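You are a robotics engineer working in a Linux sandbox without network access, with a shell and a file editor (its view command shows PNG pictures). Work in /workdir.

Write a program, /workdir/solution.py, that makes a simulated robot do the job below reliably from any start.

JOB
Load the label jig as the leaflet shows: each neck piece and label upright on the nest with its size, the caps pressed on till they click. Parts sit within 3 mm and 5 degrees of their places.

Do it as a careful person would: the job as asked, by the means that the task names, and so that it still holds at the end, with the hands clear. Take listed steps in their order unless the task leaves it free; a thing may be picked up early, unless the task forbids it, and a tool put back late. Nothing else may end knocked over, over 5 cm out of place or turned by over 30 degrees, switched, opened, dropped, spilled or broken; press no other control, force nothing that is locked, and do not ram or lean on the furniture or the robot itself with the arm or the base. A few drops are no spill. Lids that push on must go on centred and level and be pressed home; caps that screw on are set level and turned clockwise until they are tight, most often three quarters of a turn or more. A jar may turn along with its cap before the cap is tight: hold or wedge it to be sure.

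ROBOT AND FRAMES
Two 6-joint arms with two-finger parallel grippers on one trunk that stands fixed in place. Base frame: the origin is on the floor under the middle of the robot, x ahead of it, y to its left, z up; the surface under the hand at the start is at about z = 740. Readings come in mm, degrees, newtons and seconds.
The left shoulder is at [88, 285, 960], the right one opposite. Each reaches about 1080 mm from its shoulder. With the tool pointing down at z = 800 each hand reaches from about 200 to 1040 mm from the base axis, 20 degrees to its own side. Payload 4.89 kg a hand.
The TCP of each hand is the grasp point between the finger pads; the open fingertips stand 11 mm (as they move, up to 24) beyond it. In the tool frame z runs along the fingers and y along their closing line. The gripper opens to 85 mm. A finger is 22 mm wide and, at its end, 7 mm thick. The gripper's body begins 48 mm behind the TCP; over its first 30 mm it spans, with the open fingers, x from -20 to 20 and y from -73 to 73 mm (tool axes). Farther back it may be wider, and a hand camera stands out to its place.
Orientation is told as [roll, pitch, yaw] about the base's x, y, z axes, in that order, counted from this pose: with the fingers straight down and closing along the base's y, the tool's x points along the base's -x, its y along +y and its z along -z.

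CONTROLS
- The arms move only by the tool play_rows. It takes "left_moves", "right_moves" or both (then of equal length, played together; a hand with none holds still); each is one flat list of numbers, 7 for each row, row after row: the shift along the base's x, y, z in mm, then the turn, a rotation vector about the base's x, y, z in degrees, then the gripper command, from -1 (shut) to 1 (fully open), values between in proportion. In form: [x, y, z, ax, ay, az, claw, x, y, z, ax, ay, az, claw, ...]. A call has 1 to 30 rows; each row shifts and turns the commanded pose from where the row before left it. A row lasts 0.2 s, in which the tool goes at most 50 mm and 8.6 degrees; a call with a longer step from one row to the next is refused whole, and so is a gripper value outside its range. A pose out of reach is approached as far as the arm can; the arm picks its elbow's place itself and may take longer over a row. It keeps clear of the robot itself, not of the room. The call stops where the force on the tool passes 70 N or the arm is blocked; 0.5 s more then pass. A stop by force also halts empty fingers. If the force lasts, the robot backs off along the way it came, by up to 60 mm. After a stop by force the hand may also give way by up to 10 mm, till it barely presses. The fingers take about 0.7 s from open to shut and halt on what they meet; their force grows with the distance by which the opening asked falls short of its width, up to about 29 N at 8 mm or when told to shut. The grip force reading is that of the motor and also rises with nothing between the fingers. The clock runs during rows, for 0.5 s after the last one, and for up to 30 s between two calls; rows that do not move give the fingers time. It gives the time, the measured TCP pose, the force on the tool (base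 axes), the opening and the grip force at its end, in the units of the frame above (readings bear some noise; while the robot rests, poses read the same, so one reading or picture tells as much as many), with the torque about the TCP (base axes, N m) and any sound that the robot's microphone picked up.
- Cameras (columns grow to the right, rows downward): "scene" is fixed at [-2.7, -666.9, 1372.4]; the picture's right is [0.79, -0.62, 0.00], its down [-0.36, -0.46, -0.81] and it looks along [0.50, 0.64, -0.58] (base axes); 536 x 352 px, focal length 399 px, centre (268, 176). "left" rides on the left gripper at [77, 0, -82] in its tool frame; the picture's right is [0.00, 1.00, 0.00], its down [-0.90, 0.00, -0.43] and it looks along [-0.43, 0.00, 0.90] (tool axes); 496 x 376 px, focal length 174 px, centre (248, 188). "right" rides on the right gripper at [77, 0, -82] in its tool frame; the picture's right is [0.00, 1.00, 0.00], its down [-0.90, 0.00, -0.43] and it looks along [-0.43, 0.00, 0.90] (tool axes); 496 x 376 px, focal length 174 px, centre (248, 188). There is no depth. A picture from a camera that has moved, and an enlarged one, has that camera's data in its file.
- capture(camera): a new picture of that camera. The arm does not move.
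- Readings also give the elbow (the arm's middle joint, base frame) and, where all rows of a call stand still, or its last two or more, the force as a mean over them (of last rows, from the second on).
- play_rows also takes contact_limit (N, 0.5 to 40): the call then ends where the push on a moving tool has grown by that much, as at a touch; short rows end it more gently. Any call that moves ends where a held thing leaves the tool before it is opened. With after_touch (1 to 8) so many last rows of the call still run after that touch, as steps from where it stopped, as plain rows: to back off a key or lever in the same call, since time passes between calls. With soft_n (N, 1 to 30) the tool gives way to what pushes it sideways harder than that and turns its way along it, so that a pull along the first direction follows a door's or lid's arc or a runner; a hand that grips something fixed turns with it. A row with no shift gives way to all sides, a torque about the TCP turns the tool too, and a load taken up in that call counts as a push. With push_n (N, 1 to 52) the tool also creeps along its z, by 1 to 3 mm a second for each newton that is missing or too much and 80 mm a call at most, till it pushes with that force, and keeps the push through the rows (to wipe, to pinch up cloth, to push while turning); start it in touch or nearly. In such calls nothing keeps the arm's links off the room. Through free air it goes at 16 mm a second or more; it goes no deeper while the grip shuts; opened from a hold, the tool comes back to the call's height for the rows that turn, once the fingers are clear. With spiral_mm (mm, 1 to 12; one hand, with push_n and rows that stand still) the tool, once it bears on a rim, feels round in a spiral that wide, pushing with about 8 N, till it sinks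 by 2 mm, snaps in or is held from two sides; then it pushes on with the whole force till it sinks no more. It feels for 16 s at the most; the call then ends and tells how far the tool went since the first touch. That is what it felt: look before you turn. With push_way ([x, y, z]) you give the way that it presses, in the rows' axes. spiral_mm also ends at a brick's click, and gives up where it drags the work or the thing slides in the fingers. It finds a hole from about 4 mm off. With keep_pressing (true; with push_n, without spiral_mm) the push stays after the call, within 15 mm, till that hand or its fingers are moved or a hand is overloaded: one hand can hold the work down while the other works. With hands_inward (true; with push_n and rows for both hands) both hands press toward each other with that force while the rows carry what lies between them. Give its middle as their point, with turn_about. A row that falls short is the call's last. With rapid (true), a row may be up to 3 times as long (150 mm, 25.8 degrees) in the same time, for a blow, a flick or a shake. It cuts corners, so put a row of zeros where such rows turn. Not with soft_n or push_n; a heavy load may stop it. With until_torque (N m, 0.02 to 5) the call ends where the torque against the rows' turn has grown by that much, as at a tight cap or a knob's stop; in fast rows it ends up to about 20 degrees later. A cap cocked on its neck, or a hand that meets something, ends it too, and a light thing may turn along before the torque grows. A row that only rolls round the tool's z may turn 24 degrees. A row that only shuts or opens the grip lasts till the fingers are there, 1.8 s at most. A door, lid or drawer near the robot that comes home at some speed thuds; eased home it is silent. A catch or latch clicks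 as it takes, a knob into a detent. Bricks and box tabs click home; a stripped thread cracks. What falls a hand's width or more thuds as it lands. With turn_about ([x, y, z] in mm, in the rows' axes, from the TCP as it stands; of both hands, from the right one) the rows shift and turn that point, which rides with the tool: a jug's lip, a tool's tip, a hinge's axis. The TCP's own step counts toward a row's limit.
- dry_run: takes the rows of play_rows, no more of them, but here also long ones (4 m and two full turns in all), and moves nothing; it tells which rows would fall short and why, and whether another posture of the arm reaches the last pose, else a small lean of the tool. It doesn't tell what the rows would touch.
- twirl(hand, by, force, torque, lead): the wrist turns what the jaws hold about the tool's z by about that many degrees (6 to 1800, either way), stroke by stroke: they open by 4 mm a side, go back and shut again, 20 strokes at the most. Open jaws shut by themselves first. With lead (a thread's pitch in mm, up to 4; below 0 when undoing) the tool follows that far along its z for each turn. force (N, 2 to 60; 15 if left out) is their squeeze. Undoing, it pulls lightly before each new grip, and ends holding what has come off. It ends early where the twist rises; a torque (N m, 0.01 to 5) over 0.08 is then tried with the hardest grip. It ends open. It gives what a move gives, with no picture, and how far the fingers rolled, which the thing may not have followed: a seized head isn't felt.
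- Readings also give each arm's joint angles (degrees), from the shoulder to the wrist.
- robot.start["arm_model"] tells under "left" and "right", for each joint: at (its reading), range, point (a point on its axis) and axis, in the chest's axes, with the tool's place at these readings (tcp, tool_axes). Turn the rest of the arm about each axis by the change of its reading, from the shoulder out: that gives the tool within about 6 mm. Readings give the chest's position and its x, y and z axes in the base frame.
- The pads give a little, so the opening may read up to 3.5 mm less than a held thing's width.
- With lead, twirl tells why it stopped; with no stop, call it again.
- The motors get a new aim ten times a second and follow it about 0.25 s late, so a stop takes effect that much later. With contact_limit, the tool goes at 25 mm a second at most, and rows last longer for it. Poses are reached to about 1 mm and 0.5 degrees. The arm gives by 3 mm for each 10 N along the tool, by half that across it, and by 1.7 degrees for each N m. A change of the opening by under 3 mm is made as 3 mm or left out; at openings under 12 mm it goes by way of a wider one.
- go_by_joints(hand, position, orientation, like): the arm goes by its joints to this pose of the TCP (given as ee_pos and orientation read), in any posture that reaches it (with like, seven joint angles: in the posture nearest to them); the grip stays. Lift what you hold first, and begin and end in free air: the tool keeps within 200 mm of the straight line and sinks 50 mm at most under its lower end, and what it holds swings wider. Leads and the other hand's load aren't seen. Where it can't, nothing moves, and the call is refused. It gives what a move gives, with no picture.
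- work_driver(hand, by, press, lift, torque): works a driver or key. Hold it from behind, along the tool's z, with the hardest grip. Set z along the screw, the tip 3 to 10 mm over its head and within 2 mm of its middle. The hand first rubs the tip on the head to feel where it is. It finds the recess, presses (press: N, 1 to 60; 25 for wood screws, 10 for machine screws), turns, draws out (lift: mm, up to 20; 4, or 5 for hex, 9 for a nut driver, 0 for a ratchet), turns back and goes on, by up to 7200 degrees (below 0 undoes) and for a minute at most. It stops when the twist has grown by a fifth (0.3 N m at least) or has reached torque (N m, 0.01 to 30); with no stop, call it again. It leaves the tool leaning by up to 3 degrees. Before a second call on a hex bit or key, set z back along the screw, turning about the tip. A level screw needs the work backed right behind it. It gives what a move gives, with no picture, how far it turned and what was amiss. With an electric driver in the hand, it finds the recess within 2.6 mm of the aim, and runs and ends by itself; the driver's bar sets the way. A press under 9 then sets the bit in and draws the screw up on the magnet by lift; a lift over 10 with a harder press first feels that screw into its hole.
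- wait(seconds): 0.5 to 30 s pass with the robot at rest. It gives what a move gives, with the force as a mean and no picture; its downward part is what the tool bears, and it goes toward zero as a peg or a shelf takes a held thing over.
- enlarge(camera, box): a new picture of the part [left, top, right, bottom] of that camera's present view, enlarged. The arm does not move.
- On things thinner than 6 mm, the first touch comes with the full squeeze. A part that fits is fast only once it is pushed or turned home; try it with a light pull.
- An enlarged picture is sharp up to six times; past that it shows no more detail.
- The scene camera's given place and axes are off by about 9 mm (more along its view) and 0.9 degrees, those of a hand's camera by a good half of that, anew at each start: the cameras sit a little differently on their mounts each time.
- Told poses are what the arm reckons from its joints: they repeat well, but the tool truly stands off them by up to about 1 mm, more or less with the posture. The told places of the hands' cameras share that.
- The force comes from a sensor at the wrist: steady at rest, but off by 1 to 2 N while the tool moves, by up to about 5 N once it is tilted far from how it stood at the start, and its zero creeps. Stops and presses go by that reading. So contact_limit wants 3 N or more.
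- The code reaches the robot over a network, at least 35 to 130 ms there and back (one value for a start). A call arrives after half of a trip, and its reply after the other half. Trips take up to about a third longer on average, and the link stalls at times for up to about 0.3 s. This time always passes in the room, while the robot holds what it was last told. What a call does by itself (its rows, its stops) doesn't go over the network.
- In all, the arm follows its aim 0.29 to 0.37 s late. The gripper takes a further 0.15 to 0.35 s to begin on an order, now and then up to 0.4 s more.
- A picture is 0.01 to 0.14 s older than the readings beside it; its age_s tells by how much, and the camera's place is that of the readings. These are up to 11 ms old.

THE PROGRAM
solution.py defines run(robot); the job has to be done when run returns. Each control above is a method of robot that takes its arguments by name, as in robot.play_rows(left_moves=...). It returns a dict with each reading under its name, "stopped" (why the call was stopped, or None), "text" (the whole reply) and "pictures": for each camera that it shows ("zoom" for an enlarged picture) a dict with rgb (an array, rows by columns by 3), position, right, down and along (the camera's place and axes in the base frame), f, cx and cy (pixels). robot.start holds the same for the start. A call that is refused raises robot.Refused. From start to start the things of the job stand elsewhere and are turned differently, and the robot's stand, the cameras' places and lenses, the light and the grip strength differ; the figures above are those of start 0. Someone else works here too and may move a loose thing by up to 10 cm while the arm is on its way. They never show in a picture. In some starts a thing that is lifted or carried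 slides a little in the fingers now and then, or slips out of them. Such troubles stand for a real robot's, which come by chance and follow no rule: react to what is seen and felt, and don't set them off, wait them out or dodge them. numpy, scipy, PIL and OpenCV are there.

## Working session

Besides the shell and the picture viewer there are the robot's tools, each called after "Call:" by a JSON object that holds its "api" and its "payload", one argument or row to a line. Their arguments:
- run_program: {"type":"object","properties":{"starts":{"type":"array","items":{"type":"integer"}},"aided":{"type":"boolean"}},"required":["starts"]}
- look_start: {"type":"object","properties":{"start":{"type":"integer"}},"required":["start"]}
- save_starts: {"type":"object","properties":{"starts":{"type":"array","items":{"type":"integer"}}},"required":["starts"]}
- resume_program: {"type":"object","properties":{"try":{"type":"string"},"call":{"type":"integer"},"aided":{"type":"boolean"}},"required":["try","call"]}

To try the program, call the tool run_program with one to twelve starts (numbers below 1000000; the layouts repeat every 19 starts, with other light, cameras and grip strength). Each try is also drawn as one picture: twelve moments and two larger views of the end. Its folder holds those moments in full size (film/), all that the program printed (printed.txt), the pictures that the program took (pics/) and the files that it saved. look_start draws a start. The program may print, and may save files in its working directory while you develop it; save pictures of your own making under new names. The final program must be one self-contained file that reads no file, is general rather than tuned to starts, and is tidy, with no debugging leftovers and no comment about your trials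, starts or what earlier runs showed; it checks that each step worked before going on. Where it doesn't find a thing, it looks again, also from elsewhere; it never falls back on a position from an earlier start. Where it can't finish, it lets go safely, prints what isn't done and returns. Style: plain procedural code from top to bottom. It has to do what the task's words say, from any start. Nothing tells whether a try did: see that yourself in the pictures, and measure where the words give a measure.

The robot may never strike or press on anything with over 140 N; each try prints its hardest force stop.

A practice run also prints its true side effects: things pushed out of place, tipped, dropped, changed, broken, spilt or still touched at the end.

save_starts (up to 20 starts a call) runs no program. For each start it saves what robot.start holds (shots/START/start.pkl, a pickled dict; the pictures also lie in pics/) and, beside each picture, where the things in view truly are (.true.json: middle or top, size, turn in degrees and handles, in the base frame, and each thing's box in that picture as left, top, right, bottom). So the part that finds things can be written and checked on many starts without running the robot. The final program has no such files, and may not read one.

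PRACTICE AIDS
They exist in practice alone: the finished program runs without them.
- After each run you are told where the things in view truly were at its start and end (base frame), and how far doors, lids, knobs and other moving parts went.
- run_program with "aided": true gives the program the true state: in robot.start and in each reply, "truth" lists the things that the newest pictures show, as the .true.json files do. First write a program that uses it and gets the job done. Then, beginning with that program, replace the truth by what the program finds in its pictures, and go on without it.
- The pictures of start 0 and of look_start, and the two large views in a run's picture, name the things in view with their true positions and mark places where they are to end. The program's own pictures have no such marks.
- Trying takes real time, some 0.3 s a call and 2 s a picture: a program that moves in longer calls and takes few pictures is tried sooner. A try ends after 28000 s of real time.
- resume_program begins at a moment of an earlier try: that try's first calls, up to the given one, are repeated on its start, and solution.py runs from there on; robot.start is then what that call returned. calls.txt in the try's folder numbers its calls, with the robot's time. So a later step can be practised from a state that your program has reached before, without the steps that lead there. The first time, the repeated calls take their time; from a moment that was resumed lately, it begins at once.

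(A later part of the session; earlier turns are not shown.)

```bash
cd /workdir && cat src/c_work.py
```

```text
# ---------------------------------------------------------------- finding the loose parts

# For each kind, in the leaflet's order: the hand; the height that it mostly lies at, over the jig's top;
# over the part's underside the height of the fingertips, the least height of a finger's corner, and at its
# place the height of what is under the fingers; the grip's y; the openings to come down with, to squeeze
# to, that are read in the hold, and to let go with; how far off it may be in the fingers (see fit).
KINDS = {
    "pad": dict(hand="left", level=-4, tips=2.5, corner=1.5, floor=0, y=0,
                wide=67, shut=48, held=54.5, loose=64, slack=(8, 0.5, 2, 1, 4, 1)),
    "neck piece": dict(hand="left", level=3, tips=-3, corner=-5.5, floor=0, y=-2.8,
                       wide=62, shut=44, held=48.4, loose=56, slack=(8, 1.5, 1.5, 5, 3, 2)),
    "guide": dict(hand="right", level=3, tips=7, corner=4.5, floor=3, y=0,
                  wide=32, shut=0, held=13.9, loose=28, slack=(8, 0.4, 2, 0.6, 3, 0.6)),
    "cap": dict(hand="right", level=-4, tips=8.5, corner=4, floor=0, y=0,
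                wide=29, shut=0, held=17.2, loose=26, slack=(5, 0.4, 2, 0.01, 3, 1)),
    "label": dict(hand="right", level=3, tips=-4.3, corner=-5.8, floor=3, y=0,
                  wide=40, shut=25, held=28.1, loose=34, slack=(8, 0.6, 1.5, 1.5, 3, 2)),
}
SURVEY = [(-130, 300), (30, 300), (-130, 0), (30, 0), (-130, 520), (30, 520)]
HOVER = 40.0


def places(kind):
    """The places for a kind of part: the size that each takes, if it matters, and its pose in the jig."""
    nests = list(zip(world["sizes"], STICKERS))
    if kind == "pad":
        return [(None, pose(x + STICKER_TO_NEST, y, 0, -90)) for _, (x, y) in nests]
    if kind == "neck piece":
        return [(size, pose(x + STICKER_TO_NEST, y, 8, -90)) for size, (x, y) in nests]
    if kind == "guide":
        return [(None, pose(x + STICKER_TO_WINDOW, 0, 9.5, -90)) for _, (x, y) in nests if y > 0]
    if kind == "cap":
        return [(None, pose(x + STICKER_TO_WINDOW, np.sign(y) * POST_Y, 12.5)) for _, (x, y) in nests]
    return [(size, pose(x + STICKER_TO_WINDOW, y, 9.5, -90)) for size, (x, y) in nests]


def place_pose(kind, index):
    return world["plate"][KINDS[kind]["hand"]] @ places(kind)[index][1]


def parts_of(kind, placed=None):
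    return [part for part in world["parts"]
            if part["kind"] == kind and placed in (None, part["place"] is not None)]


def forget(gone):
    world["parts"] = [part for part in world["parts"] if not any(part is other for other in gone)]


def stand_over(hand, point, distance):
    """Bring the camera over the point, higher or leaning if need be. Tells whether it got there."""
    for more, pitch in ((0, 0), (0, 12), (60, 0), (60, 20), (120, 0)):
        goal = camera_over(point, distance + more, 0, pitch)
        if route(hand, goal):
            travel(hand, goal, gap=85)
            return True
    return False


def survey(wanted):
    """Look for the loose parts of a kind and for their neighbours, farther afield till a wanted one is found."""
    hand = KINDS[wanted]["hand"]
    kinds = [wanted] + {"pad": ["neck piece"], "cap": ["label"]}.get(wanted, [])
    forget([part for kind in kinds for part in parts_of(kind, placed=False)])

    def is_new(kind, T):
        known = parts_of(kind) + (parts_of("guide") if kind == "cap" else [])
        return len(parts_of(kind)) < len(places(kind)) and all(apart(T, part["T"]) > SEARCH[kind][5] for part in known)
    for number, (x, y) in enumerate(SURVEY):
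        centre = carry(world["plate"][hand], [x, SIDE[hand] * y, 0])
        if stand_over(hand, centre, 340):
            view = look(hand)
            for kind in (kind for kind in kinds if len(parts_of(kind)) < len(places(kind))):
                for T in spot(view, kind, centre + [0, 0, KINDS[kind]["level"]], 200)[:8]:
                    part = is_new(kind, T) and recognise(look_at_part(hand, kind, T), kind, T[:3, 3], 12)
                    if part and is_new(kind, part["T"]):
                        world["parts"].append(part)
        if number > 0 and parts_of(wanted, placed=False):
            return
    raise Trouble(f"no loose {wanted} was found")


def lose(part, how="is not where it was"):
    """Give a part up for lost, so that all loose ones of its kind are looked for anew."""
    forget([part, *parts_of(part["kind"], placed=False)])
    raise Trouble(f"a {part['kind']} {how}")


def examine_cap(part):
    """Look at a cap from three sides to tell which way up it is."""
    middle, views = middle_of(part), []
    for aside in ((0, -95, 0), (0, 95, 0), (-70, 0, 0)):
        if stand_over("right", middle + aside, 185):
            views.append(look_at_part("right", "cap", pose(*middle - [0, 0, CAP_HEIGHT / 2]), 22))
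    found = spot(views[-1], "cap", middle - [0, 0, CAP_HEIGHT / 2], 16) if len(views) > 1 else []
    if not found:
        lose(part)
    T, support = fit_cap(views, raised(found[0], CAP_HEIGHT / 2)[:3, 3])
    if support < 0.6:
        lose(part)
    part["T"] = T


def settle_height(part):
    """Set a level part's height to that of the table, the trays or the rests, if it is seen near one."""
    hand = KINDS[part["kind"]]["hand"]
    levels = world["plate"][hand][2, 3] + np.array([-PLATE_HEIGHT, -4, 0 if part["kind"] == "pad" else 3])
    misses = levels - seat_of(part)[2, 3]
    if abs(misses).min() < 2.5 and tilt_of(seat_of(part)) < 4:
        part["T"] = raised(part["T"], misses[abs(misses).argmin()])


def look_again(hand, part):
    """Update a part's pose from where the hand is."""
    kind = part["kind"]
    view = look_at_part(hand, kind, part["T"])
    slack = LOOSE_SLACK if kind != "cap" else (6, 6, 1, 0.01, 1, 1) if tilt_of(part["T"]) % 150 < 30 else (1, 6, 6, 0.01, 3, 8)
    T, support = fit([view], kind, part["size"], part["T"], slack)
    if support < 0.6:
        found = kind != "cap" and recognise(look_at_part(hand, kind, part["T"], 45), kind, part["T"][:3, 3], 30)
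        if not found or found["size"] != part["size"]:
            lose(part)
        T = found["T"]
    part["T"] = T


# ---------------------------------------------------------------- taking and putting

def seat_of(part):
    """The frame that grips are told in: the part's own, but level under a cap, with x along a lying one."""
    T = part["T"]
    if part["kind"] != "cap":
        return T if tilt_of(T) > 4 else levelled(T)
    yaw = np.degrees(np.arctan2(T[1, 2], T[0, 2])) if is_lying(part) else 0
    return pose(*middle_of(part) - [0, 0, CAP_HEIGHT / 2], yaw)


def is_lying(cap):
    return abs(cap["T"][2, 2]) < 0.7


def grip_at(kind, turn, pitch, along=0.0, **other):
    """The hand's pose in a part's seat."""
    grip = dict(KINDS[kind], **other)
    lean = np.sin(np.radians(pitch))
    tips = max(grip["tips"], grip["corner"] + 11 * abs(lean))
    return pose(0, grip["y"], tips, turn) @ pose(along - 4 * lean, pitch=pitch) @ pose(z=finger_reach(grip["held"]))


def grips_for(part):
    """Costs and poses of the ways to grip a part."""
    kind = part["kind"]
    if kind != "cap":
        return [(pitch, grip_at(kind, turn, pitch)) for turn in (0, 180) for pitch in (0, 10, 20, 30, 45, 57)]
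    ways = [(turn, {}) for turn in range(-150, 151, 15)]
    if is_lying(part):
        ways = [(turn, {} if turn % 180 else dict(tips=3.5, corner=2)) for turn in (-90, 90, 0, 180)]
    return [(pitch + 2 * abs(along), grip_at(kind, turn, pitch, along, **other))
            for turn, other in ways for pitch in (0, 10, 20, 30, 45) for along in (0, -5, 5)]


def surroundings(part, T):
    """What the hand has to keep clear of while it has this part at T."""
    plate = world["plate"][KINDS[part["kind"]]["hand"]]
    found = list(world["furniture"])
    found += [obstacle(plate @ post, (-5, 5), (-5, 5), (-12, POST_TOP - 12.5)) for _, post in places("cap")]
    if T[2, 3] < plate[2, 3] - 2:
        found.append(obstacle(plate, (-95, 95), (-140, 140), (-PLATE_HEIGHT, 0)))
    if T[2, 3] < plate[2, 3] - 9:
        found += [obstacle(world["room"], (-200, 130), sorted((side * 158, side * 432)), (-30, -4), 12) for side in (-1, 1)]
    for other in world["parts"]:
        if other is not part and other["T"][2, 3] + np.max(BULK[other["kind"]], 0)[2] > T[2, 3] - 5 * (T[2, 3] < 758):
            found += [obstacle(other["T"], (-x, x), (-y, y), (0, z), 3 * (other["place"] is not None))
                      for x, y, z in BULK[other["kind"]]]
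    return found


def choose(hand, options, gap, obstacles):
    """The number of the cheapest (cost, pose) option that keeps clear and that the arm can come down to."""
    hull, ranked = hand_hull(gap), []
    for number, (cost, G) in enumerate(options):
        if abs(yaw_of(G)) < 160 and fits(G, hull, obstacles):
            crowding = np.maximum(7 - clearances(G, hull, obstacles), 0).sum()
            turning = abs(yaw_of(G)) / 20 + abs(yaw_of(G) - yaw_of(hand_pose(hand))) / 60
            ranked.append((cost + 3 * crowding + turning, number))
    for _, number in sorted(ranked):
        if route(hand, raised(options[number][1], HOVER), options[number][1]):
            return number
    raise Trouble(f"the {hand} hand finds no way to {np.round(options[0][1][:3, 3])}")


def holds(kind):
    grip = KINDS[kind]
    gap = reading(grip["hand"], "finger_gap")
    return not world["slipped"] and max(grip["shut"] + 1.5, grip["held"] - 3.5) < gap < grip["held"] + 3.5


def check_hold(part):
    if not holds(part["kind"]):
        lose(part, "is not in the fingers")


def take(part, grips):
    """Come over a part, look once more, grip it and lift it."""
    kind = part["kind"]
    grip, hand = KINDS[kind], KINDS[kind]["hand"]
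    seat = seat_of(part)
    blocked = [bad for bad in world["blocked"] if apart(bad, seat) < 40]
    options = [(cost + sum(40 * (abs(seat @ G - bad)[:3, :3].max() < 0.4) for bad in blocked), seat @ G)
               for cost, G in grips]
    in_seat = grips[choose(hand, options, grip["wide"], surroundings(part, seat))][1]
    travel(hand, raised(seat @ in_seat, HOVER), gap=grip["wide"])
    look_again(hand, part)
    settle_height(part)
    goal = seat_of(part) @ in_seat
    if apart(seat, seat_of(part)) > 10 or abs(wrap(yaw_of(seat) - yaw_of(seat_of(part)))) > 10:
        raise Trouble(f"the {kind} has been moved")
    if lower(hand, goal, step=4) > 2:
        world["blocked"].append(goal)
        raise Trouble(f"the fingers met something beside the {kind}")
    set_gap(hand, grip["shut"])
    if kind == "cap" and tilt_of(part["T"]) < 30:
        part["T"] = pose(*part["T"][:3, 3], yaw_of(goal))
    part.update(in_hand=inverse(hand_pose(hand)) @ part["T"], home=part["T"])
    world.update(held=part, slipped=False)
    check_hold(part)
    rise(hand, HOVER)
    check_hold(part)


def release(part):
    """Open the fingers and rise."""
    grip = KINDS[part["kind"]]
    part["T"] = hand_pose(grip["hand"]) @ part["in_hand"]
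    set_gap(grip["hand"], grip["loose"])
    world["held"] = None
    rise(grip["hand"], HOVER)


def measure_in_hand(part):
    """See how the part sits in the fingers."""
    kind = part["kind"]
    hand = KINDS[kind]["hand"]
    check_hold(part)
    expected = hand_pose(hand) @ part["in_hand"]
    if kind == "guide":
        near = np.sign(carry(inverse(part["in_hand"]), CAMERA_IN_HAND)[0])
        view = look_at(hand, carry(expected, list(itertools.product((near * 15, near * 105), (-28, 28), [3]))))
    else:
        view = look_at_part(hand, kind, expected)
    in_sight = 0.2 if kind == "cap" else 0.45
    T, support = fit([view], kind, part["size"], expected, KINDS[kind]["slack"], in_sight)
    if support < 0.75:
        slack = np.multiply(KINDS[kind]["slack"], (2, 2, 3, 2, 5, 2))
        starts = [expected @ pose(x, pitch=pitch) for x in (0, -8, 8) for pitch in (0, -12, 12)]
        other = best_fit([view], kind, part["size"], starts, slack, in_sight)
        T, support = other if other[1] > support + 0.1 else (T, support)
    if support < 0.45:
        raise Trouble(f"the {kind} is not seen clearly in the fingers")
    part["in_hand"] = inverse(hand_pose(hand)) @ T


def touching_pose(part, T):
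    """The hand's pose that has the part at T, raised to where the fingers rest on what is under them."""
    grip = KINDS[part["kind"]]
    G = T @ inverse(part["in_hand"])
    lowest = carry(G, hand_hull(grip["held"])[:, :3])[:, 2].min()
    return raised(G, max(0, T[2, 3] + grip["floor"] - lowest))


def put(part, index):
    """Carry the held part over its place, see how it is held, and lower it till it touches down."""
    kind = part["kind"]
    grip, hand = KINDS[kind], KINDS[kind]["hand"]
    turns = {"pad": (0, 180), "guide": (0, 180), "cap": range(0, 360, 30)}.get(kind, (0,))
    options = [(0, touching_pose(part, place_pose(kind, index) @ pose(yaw=turn))) for turn in turns]
    turn = pose(yaw=turns[choose(hand, options, grip["loose"], surroundings(part, place_pose(kind, index)))])
    travel(hand, raised(touching_pose(part, place_pose(kind, index) @ turn), 30))
    if follow_jig(hand):
        travel(hand, raised(touching_pose(part, place_pose(kind, index) @ turn), 30))
    for x, y in ((0, 0), (0, 0), (0.9, 0), (-0.9, 0), (0, 0.9), (0, -0.9)):
        if (x, y) == (0, 0):
            measure_in_hand(part)
        goal = touching_pose(part, pose(x, y) @ place_pose(kind, index) @ turn)
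        height = lower(hand, goal, beyond=4, force=10 if kind in ("guide", "cap") else 4)
        check_hold(part)
        if height < {"pad": 1.8, "cap": 4.5}.get(kind, 3):
            release(part)
            return
        move(hand, raised(goal, 16), step=10)
    raise Trouble(f"the {kind} does not go down into its place")


def let_go(hand):
    """Put what the hand holds back where it came from, or else down where it is, and rise clear."""
    part = world["held"]
    if part is not None and holds(part["kind"]):
        goal = part["home"] @ inverse(part["in_hand"])
        try:
            travel(hand, raised(goal, HOVER))
            lower(hand, goal, beyond=0.5)
        except Trouble:
            if holds(part["kind"]):
                lower(hand, at_height(hand_pose(hand), TABLE_Z + 15), step=4)
        if holds(part["kind"]):
            return release(part)
    if part is not None:
        forget([part, *parts_of(part["kind"], placed=False)])
        set_gap(hand, max(KINDS[part["kind"]]["loose"], reading(hand, "finger_gap") + 6))
    world["held"] = None
    rise(hand, max(10, SAFE_Z - hand_pose(hand)[2, 3]))


# ---------------------------------------------------------------- the caps

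TURN_FROM, TURN_TO = 57, -33


def turning_grip(turn, pitch):
    return grip_at("cap", turn, pitch, tips=0, corner=1.3)


def set_down(cap, grips):
    """Set the held cap down, by one of these grips, where the guides lay and where it can be turned over."""
    seats = [world["room"] @ pose(x, y, -4, yaw)
             for x in (-40, -80, 0) for y in (-345, -375) for yaw in range(-90, 91, 30)]
    obstacles = surroundings(cap, seats[0])
    free = [seat for seat in seats if all(apart(seat, other["T"]) > 55 for other in world["parts"] if other is not cap)
            and clearances(seat @ turning_grip(0, TURN_FROM), hand_hull(30), obstacles).min() > 8]
    while free:
        number = choose("right", [(0, seat @ grip) for seat in free for grip in grips], 28, obstacles)
        seat = free.pop(number // len(grips))
        if route("right", raised(seat @ turning_grip(0, TURN_FROM), HOVER), seat @ turning_grip(0, TURN_FROM)):
            goal = seat @ grips[number % len(grips)]
            travel("right", raised(goal, HOVER))
            check_hold(cap)
            lower("right", goal, beyond=12)
            release(cap)
            cap["on_bench"] = True
            return
    raise Trouble("there is no room to turn the cap over")


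def right_cap(cap):
    """Bring a cap that lies or is upside down a step nearer to standing: into the open, then a quarter turn a time."""
    turns = (0,) if is_lying(cap) else range(-120, 121, 30)
    if cap.pop("on_bench", False):
        take(cap, [(0, turning_grip(turn, TURN_FROM)) for turn in turns])
        set_down(cap, [turning_grip(0, TURN_TO)])
    else:
        take(cap, grips_for(cap))
        in_seat = inverse(seat_of(cap)) @ cap["T"] @ inverse(cap["in_hand"])
        set_down(cap, [pose(yaw=turn) @ in_seat for turn in turns])


def press_cap(cap, index, clicks):
    """Press the cap home with the shut fingertips, harder and harder till it clicks."""
    top = raised(place_pose("cap", index), CAP_HEIGHT + finger_reach(0))
    for force in (15, 28, 40, 51):
        if world["clicks"] > clicks:
            break
        if force == 15:
            travel("right", raised(top, 15), gap=0)
            set_gap("right", 0)
            if abs(lower("right", top, beyond=2) - 1.5) > 3.5:
                break
        play("right", [STILL] * 6, push_n=force)
    if hand_pose("right")[2, 3] < top[2, 3] + 20:
        move("right", raised(top, HOVER), step=20)
    if world["clicks"] == clicks:
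        raise Trouble("the cap did not click")


# ---------------------------------------------------------------- the job

def off_place(part, index):
    """How far a part is from a place: level distance, height and turn."""
    kind = part["kind"]
    error = inverse(place_pose(kind, index)) @ part["T"]
    turn = 0 if kind == "cap" else wrap(yaw_of(error), 180 if kind in ("pad", "guide") else 360)
    return np.hypot(*error[:2, 3]), abs(error[2, 3]), max(abs(turn), tilt_of(error))


def confirm(part, index):
    """Look whether the part sits at its place, and note that it does."""
    kind = part["kind"]
    hand, place = KINDS[kind]["hand"], place_pose(kind, index)
    part["place"] = None
    slack = (3, 3, 1, 0.01, 1, 1) if kind == "cap" else (6, 6, 1, 6, 1.5, 1.5)
    part["T"], support = fit([look_at_part(hand, kind, place)], kind, part["size"], place, slack)
    if support < 0.5:
        lose(part)
    if any(np.greater(off_place(part, index), (2.2, 2.5, 3.5))):
        raise Trouble(f"the {kind} does not sit true")
    part["place"] = index


def load_one(kind):
    """Bring one loose part to its place, or a cap a step nearer to standing."""
    if not parts_of(kind, placed=False):
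        survey(kind)
    plate = world["plate"][KINDS[kind]["hand"]]
    part = min(parts_of(kind, placed=False), key=lambda part: (
        not part.get("on_bench"), sum(apart(part["T"], T) < 20 for T in world["tried"]), apart(part["T"], plate)))
    world["tried"].append(part["T"])
    filled = [other["place"] for other in parts_of(kind, placed=True)]
    empty = [index for index, (size, _) in enumerate(places(kind)) if index not in filled and size == part["size"]]
    if not empty:
        lose(part)
    index = min(empty, key=lambda index: apart(place_pose(kind, index), part["T"]) > 40)
    if kind == "cap":
        examine_cap(part)
        if tilt_of(part["T"]) > 45:
            return right_cap(part)
    take(part, grips_for(part))
    clicks = world["clicks"]
    put(part, index)
    if kind == "cap":
        press_cap(part, index, clicks)
    confirm(part, index)


def load_all(kind):
    """Load all parts of a kind, trying again after each trouble."""
    hand, troubles = KINDS[kind]["hand"], []
    for _ in range(30):
        try:
            if len(parts_of(kind, placed=True)) == len(places(kind)):
                stand_over(hand, carry(world["plate"][hand], [0, 0, 0]), 230)
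                for part in parts_of(kind, placed=True):
                    confirm(part, part["place"])
                return
            load_one(kind)
        except Trouble as trouble:
            print(f"Trying again: {trouble}.")
            let_go(hand)
            troubles.append(str(trouble))
            if len(troubles) > 9 or troubles.count(f"no loose {kind} was found") > 1:
                break
    raise Trouble(f"not every {kind} could be loaded")


def run(robot):
    begin(robot)
    undone = list(KINDS)
    try:
        learn_room()
        for kind in KINDS:
            if kind == "guide":
                park("left")
            load_all(kind)
            undone.remove(kind)
    except (Trouble, robot.Refused) as trouble:
        print(f"Stopped: {trouble}.")
    for hand in SIDE:
        try:
            if world["held"] is not None and KINDS[world["held"]["kind"]]["hand"] == hand:
                let_go(hand)
            park(hand)
        except (Trouble, robot.Refused) as trouble:
            print(f"The {hand} hand is not parked: {trouble}.")
    print("Not done: " + ", ".join(kind + "s" for kind in undone) + "." if undone else "The jig is loaded.")
```

```bash
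cd /workdir && cat dev/log.py dev/mkresume.py dev/off.py dev/sum.py dev/v.py dev/vv.py dev/x1.py build.sh; ls runs
```

```text
# ---- dev logging
import pickle, time, os
_count=[0]
def _f(T): return ' '.join('%.1f'%v for v in [*T[:3,3],yaw_of(T),pitch_of(T),np.degrees(np.arcsin(T[2,1]))])
def _rel(T,hand):
    P=world['plate'].get(hand); return _f(inverse(P)@T) if P is not None else _f(T)
_logf=open('log.txt','w')
def LOG(*a): print('%6.1f'%world['reply']['t'],*a,file=_logf,flush=True)
_make_view=make_view
def make_view(picture,camera):
    v=_make_view(picture,camera); _count[0]+=1; v['n']=_count[0]; v['camera']=camera
    d=dict(v); d['white']=world['white'][camera]; d['rgb']=np.asarray(picture['rgb']); d['free']=v['free'].astype(np.uint8); d['plate']=world['plate'].get(camera)
    os.makedirs('v',exist_ok=True); pickle.dump(d,open('v/%03d.pkl'%_count[0],'wb')); return v
_fit=fit; _fits=open('fits.pkl','wb')
def fit(views,kind,size,T,slack,*a):
    r=_fit(views,kind,size,T,slack,*a); import sys
    who=sys._getframe(1).f_code.co_name
    pickle.dump(dict(who=who,views=[v['n'] for v in views],kind=kind,size=size,T0=T,slack=slack,T=r[0],support=r[1]),_fits); _fits.flush()
    if who not in('<genexpr>','best_fit'): LOG('   fit',who,[v['n'] for v in views],kind,size,'|',_rel(r[0],views[0]['camera']),'| d',_f(inverse(T)@r[0]),'| s %.2f'%r[1])
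    return r
_best_fit=best_fit
def best_fit(views,kind,size,starts,slack,*a):
    r=_best_fit(views,kind,size,starts,slack,*a); LOG('   best',[v['n'] for v in views],kind,size,'|',_rel(r[0],views[0]['camera']),'| d',_f(inverse(starts[0])@r[0]),'| s %.2f'%r[1]); return r
_fit_cap=fit_cap
def fit_cap(views,middle):
    T,s=_fit_cap(views,middle); LOG('   cap',[v['n'] for v in views],_rel(T,'right'),'tilt %.0f s %.2f'%(tilt_of(T),s),'bore %.2f %.2f'%(bore_showing(views,T),bore_showing(views,T@pose(z=CAP_HEIGHT,pitch=180)))); return T,s
_lower=lower
def lower(hand,goal,*a,**k):
    h=_lower(hand,goal,*a,**k); LOG('   lower',_rel(goal,hand),'-> %.1f'%h,'err',_f(inverse(goal)@hand_pose(hand)),reading(hand,'wrist_force'),reading(hand,'wrist_torque'),(world['reply']['stopped'] or '')[:30]); return h
_set_gap=set_gap
def set_gap(hand,gap):
    _set_gap(hand,gap); LOG('   gap',gap,reading(hand,'finger_gap'),reading(hand,'gripper_force'))
_play=play
def play(hand,rows,**o):
    r=_play(hand,rows,**o); t=world['reply']['text']
    if 'heard' in t or 'push_n' in o or (r and 'contact_limit' not in o): LOG('   play',o,r,[l for l in t.split('\n') if 'heard' in l],reading(hand,'ee_pos'),reading(hand,'wrist_force'))
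    return r
_sticker=sticker_middle
def sticker_middle(view,plate,index,*a):
    m=_sticker(view,plate,index,*a)
    if a and m is not None: LOG('   sticker',view['n'],index,np.round(m-carry(plate,[*STICKERS[index],0]),1)[:2])
    return m
_jip=jig_in_place
def jig_in_place(v,p):
    r=_jip(v,p)
    if not r: LOG('   jig not confirmed',v['n'])
    return r
def _wrap(name):
    g=globals()[name]
    def h(*a,**k):
        LOG(name,*[(x['kind'],x['size']) if isinstance(x,dict) else x for x in a if isinstance(x,(dict,str,int))],'call',len(_calls))
        try: return g(*a,**k)
        except Trouble as e: LOG('TROUBLE',name,e); raise
    globals()[name]=h
for _n in ('survey','take','put','examine_cap','set_down','press_cap','confirm','let_go'): _wrap(_n)
_calls=[]
_load_one=load_one
def load_one(kind):
    os.makedirs('w',exist_ok=True); pickle.dump({k:v for k,v in world.items() if k not in('robot','reply')},open('w/%03d.pkl'%len(_calls),'wb'))
    LOG('== load_one',kind,'call',len(_calls)); return _load_one(kind)
class _Spy:
    def __init__(s,r): s.r=r; s.start=r.start; s.Refused=r.Refused
    def __getattr__(s,n):
        def f(**k):
            _calls.append(n); return getattr(s.r,n)(**k)
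        return f
_run=run
def run(robot):
    _run(_Spy(robot)); LOG('end',{h:(np.round(world['mount'][h],1),_f(world['plate'][h])) for h in world['plate']})
# usage: mkresume.py run call [extra.py]  -> solution.py that goes on from that snapshot
import sys,glob,base64,py_compile
run,call=sys.argv[1],int(sys.argv[2])
src=''.join(open(f).read() for f in sorted(glob.glob('/workdir/src/*.py'))+['/workdir/dev/log.py'])
blob=base64.b64encode(open(f'/workdir/runs/{run}/w/{call:03d}.pkl','rb').read()).decode()
src+=f'''
import base64
_calls+=[0]*{call}
def learn_room(): world.update(pickle.loads(base64.b64decode("{blob}")))
def begin(robot): world.update(robot=robot,reply=robot.wait(seconds=0.5),slipped=False); _calls.pop() if 0 else 0
_load_all=load_all
def load_all(kind):
    if len(parts_of(kind,placed=True))<len(places(kind)): _load_all(kind)
'''
for f in sys.argv[3:]: src+=open(f).read()
open('/workdir/solution.py','w').write(src); py_compile.compile('/workdir/solution.py')
import sys,json,glob,pickle
src=''.join(open(f).read() for f in sorted(glob.glob('/workdir/src/*.py')))
exec(compile(src,'src','exec'),globals())
world.update(mount={c:np.zeros(6) for c in ('left','right','scene')},white={c:np.ones(3,np.float32) for c in ('left','right','scene')})
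def loadpic(f):
    d=json.load(open(f[:-4]+'.json')); d['rgb']=cv2.imread(f)[:,:,::-1]; return d
def loadview(f):
    v=pickle.load(open(f,'rb')); v['rgb']=v['rgb'].astype(np.float32)/v.get('white',1); v['free']=v['free'].astype(np.float32); return v
def show(ims,n,out='m1.png',k=1):
    ims=[cv2.resize(np.clip(i,0,255).astype(np.uint8),None,fx=k,fy=k,interpolation=cv2.INTER_AREA) for i in ims]
    ims=[i if i.ndim==3 else np.dstack([i]*3) for i in ims]
    h=max(i.shape[0] for i in ims); w=max(i.shape[1] for i in ims)
    o=np.zeros((h*((len(ims)+n-1)//n),w*n,3),np.uint8)
    for j,i in enumerate(ims): o[h*(j//n):h*(j//n)+i.shape[0],w*(j%n):w*(j%n)+i.shape[1]]=i
    cv2.imwrite(out,o[:,:,::-1])
def fits_of(run):
    out=[]; f=open(f'/workdir/runs/{run}/fits.pkl','rb')
    while True:
        try: out.append(pickle.load(f))
        except EOFError: return out
def V(run,n): return loadview(f'/workdir/runs/{run}/v/{n:03d}.pkl')
def fmt(T): return ' '.join('%.1f'%v for v in [*T[:3,3],yaw_of(T),pitch_of(T),np.degrees(np.arcsin(T[2,1]))])
def draw(v,kind=None,size=None,T=None,text='',gain=1.4):
    im=np.clip(v['rgb']*gain,0,255); im[v['free']<.5]*=[1,.8,1]; im=np.ascontiguousarray(im.astype(np.uint8))
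    if kind:
        for p in project(v,carry(T,outline(kind,size,v,T)[0])): cv2.circle(im,(int(round(p[0]*8)),int(round(p[1]*8))),8,(0,255,255),-1,cv2.LINE_AA,3)
    cv2.putText(im,text,(5,22),0,.7,(255,255,0),2); return im
# usage: sum.py run-prefix : short digest of the logs
import sys,glob,re
for d in sorted(glob.glob(f'/workdir/runs/{sys.argv[1]}*')):
    L=open(d+'/log.txt').read().split('\n'); print('##',d.split('/')[-1],L[-2][:7])
    for i,l in enumerate(L):
        f=l.split()
        odd='TROUBLE' in l or 'left the tool' in l or 'jig not' in l or ('play' in l and 'push_n' not in l)
        if 'measure_in_hand' in l and '| d' in l:
            d=list(map(float,l.split('| d')[1].split('|')[0].split())); s=float(f[-1])
            odd|=max(map(abs,d[:3]))>2.2 or max(map(abs,d[3:]))>2.5 or s<.7
        if 'fit confirm' in l:
            d=list(map(float,l.split('| d')[1].split('|')[0].split())); s=float(f[-1])
            odd|=(d[0]**2+d[1]**2)**.5>1.5 or abs(d[2])>1.5 or max(map(abs,d[3:]))>2.2 or s<.62
        if 'look_again' in l and '| d' in l: odd|=float(f[-1])<.7
        if len(f)>1 and f[1]=='lower': odd|=abs(float(l.split('->')[1].split()[0]))>2.1
        if "push_n': 40" in l or "push_n': 51" in l: odd=True
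        if odd: print(l[:165])
# usage: v.py run ncols scale n1 n2 ...   (views with the last fit drawn)
exec(open('/workdir/dev/off.py').read())
run=sys.argv[1]; F=fits_of(run); ims=[]
for n in map(int,sys.argv[4:]):
    f=[f for f in F if n in f['views']]; v=V(run,n)
    if f:
        g=[x for x in f if x['who'] in('<genexpr>','best_fit')]; f=max(g,key=lambda x:x['support']) if g and f[-1] is g[-1] else f[-1]
        ims.append(draw(v,f['kind'],f['size'],f['T'],f"{n} {f['who'][:10]} {f['support']:.2f}"))
    else: ims.append(draw(v,text=str(n)))
show(ims,int(sys.argv[2]),k=float(sys.argv[3]))
# usage: vv.py ncols scale run:n run:n ...   (views with the best/last fit drawn)
exec(open('/workdir/dev/off.py').read())
ims=[]
for a in sys.argv[3:]:
    run,ns=a.split(':'); F=fits_of(run)
    for n in map(int,ns.split(',')):
        f=[f for f in F if n in f['views']]; v=V(run,n); tag=f"{run.split('start')[1]}:{n}"
        if f:
            g=[x for x in f if x['who'] in('<genexpr>','best_fit')]; f=max(g,key=lambda x:x['support']) if g and f[-1] is g[-1] else f[-1]
            ims.append(draw(v,f['kind'],f['size'],f['T'],f"{tag} {f['who'][:7]} {f['support']:.2f}"))
        else: ims.append(draw(v,text=tag))
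show(ims,int(sys.argv[1]),k=float(sys.argv[2]))
def see(kind,T,half=40):
    stand_over('right',T[:3,3],190)
    p=recognise(look_at_part('right',kind,T,half),kind,T[:3,3],half)
    LOG('SEE',_rel(p['T'],'right') if p else None); return p
def run(robot):
    begin(_Spy(robot)); learn_room(); h='right'; P=world['plate'][h]
    # push on the jig
    G=P@pose(-120,0,-8+24.2); travel(h,raised(G,40),gap=0); set_gap(h,0); lower(h,G)
    r=move(h,P@pose(-90,0,16.2),step=2,contact_limit=30); LOG('push',r,_rel(hand_pose(h),h),reading(h,'wrist_force'))
    move(h,G); rise(h,60)
    # drop a label on the bare tray
    p=see('label',P@pose(-60,-197,3,-90)); world['parts'].append(p)
    take(p,grips_for(p)); 
    travel(h,P@pose(-60,-300,50,-90)); set_gap(h,45); world['held']=None
    p=see('label',P@pose(-60,-300,-4,-90))
    # pinch it
    G=levelled(p['T'])@pose(z=finger_reach(34))
    travel(h,raised(G,30),gap=34); lower(h,G,beyond=3); 
    set_gap(h,25); look_at_part(h,'label',p['T']); rise(h,20); LOG('gap',reading(h,'finger_gap')); look_at_part(h,'label',p['T']); set_gap(h,40)
    p=see('label',P@pose(-60,-300,-4,-90))
    # drag it
    G=levelled(p['T'])@pose(yaw=90)@pose(z=finger_reach(26))
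    travel(h,raised(G,30),gap=26); lower(h,G,beyond=3)
    here=hand_pose(h); play(h,rows_between(here,pose(30,-20)@here@pose(yaw=20),5),push_n=3); LOG('dragged',_rel(here,h),'->',_rel(hand_pose(h),h))
    rise(h,30)
    p=see('label',P@pose(-30,-320,-4,-70))
    p=see('label',P@pose(10,-197,3,-90))
#!/bin/bash
cd /workdir; cat src/*.py "$@" > solution.py; python3 -m py_compile solution.py
002_start10
003_start10
004_start10
005_start4
006_start4
007_start4
008_start4
009_start4
010_start0
011_start0
011_start7
012_start0
013_start0
014_start0
014_start1
014_start10
014_start14
014_start15
014_start2
014_start3
014_start5
014_start7
014_start9
015_start0
016_start4
016_start5
017_start1
017_start15
018_start1
018_start15
019_start1
020_start1
021_start1
022_start0
022_start10
022_start13
022_start14
022_start15
022_start2
022_start3
022_start6
022_start7
022_start8
```

```bash
cd /workdir && python3 dev/vv.py 4 0.7 022_start0:86,100,153,175 022_start6:85,87,121,123 022_start8:99,100,106,149 022_start14:97
```

```text
(no output)
```

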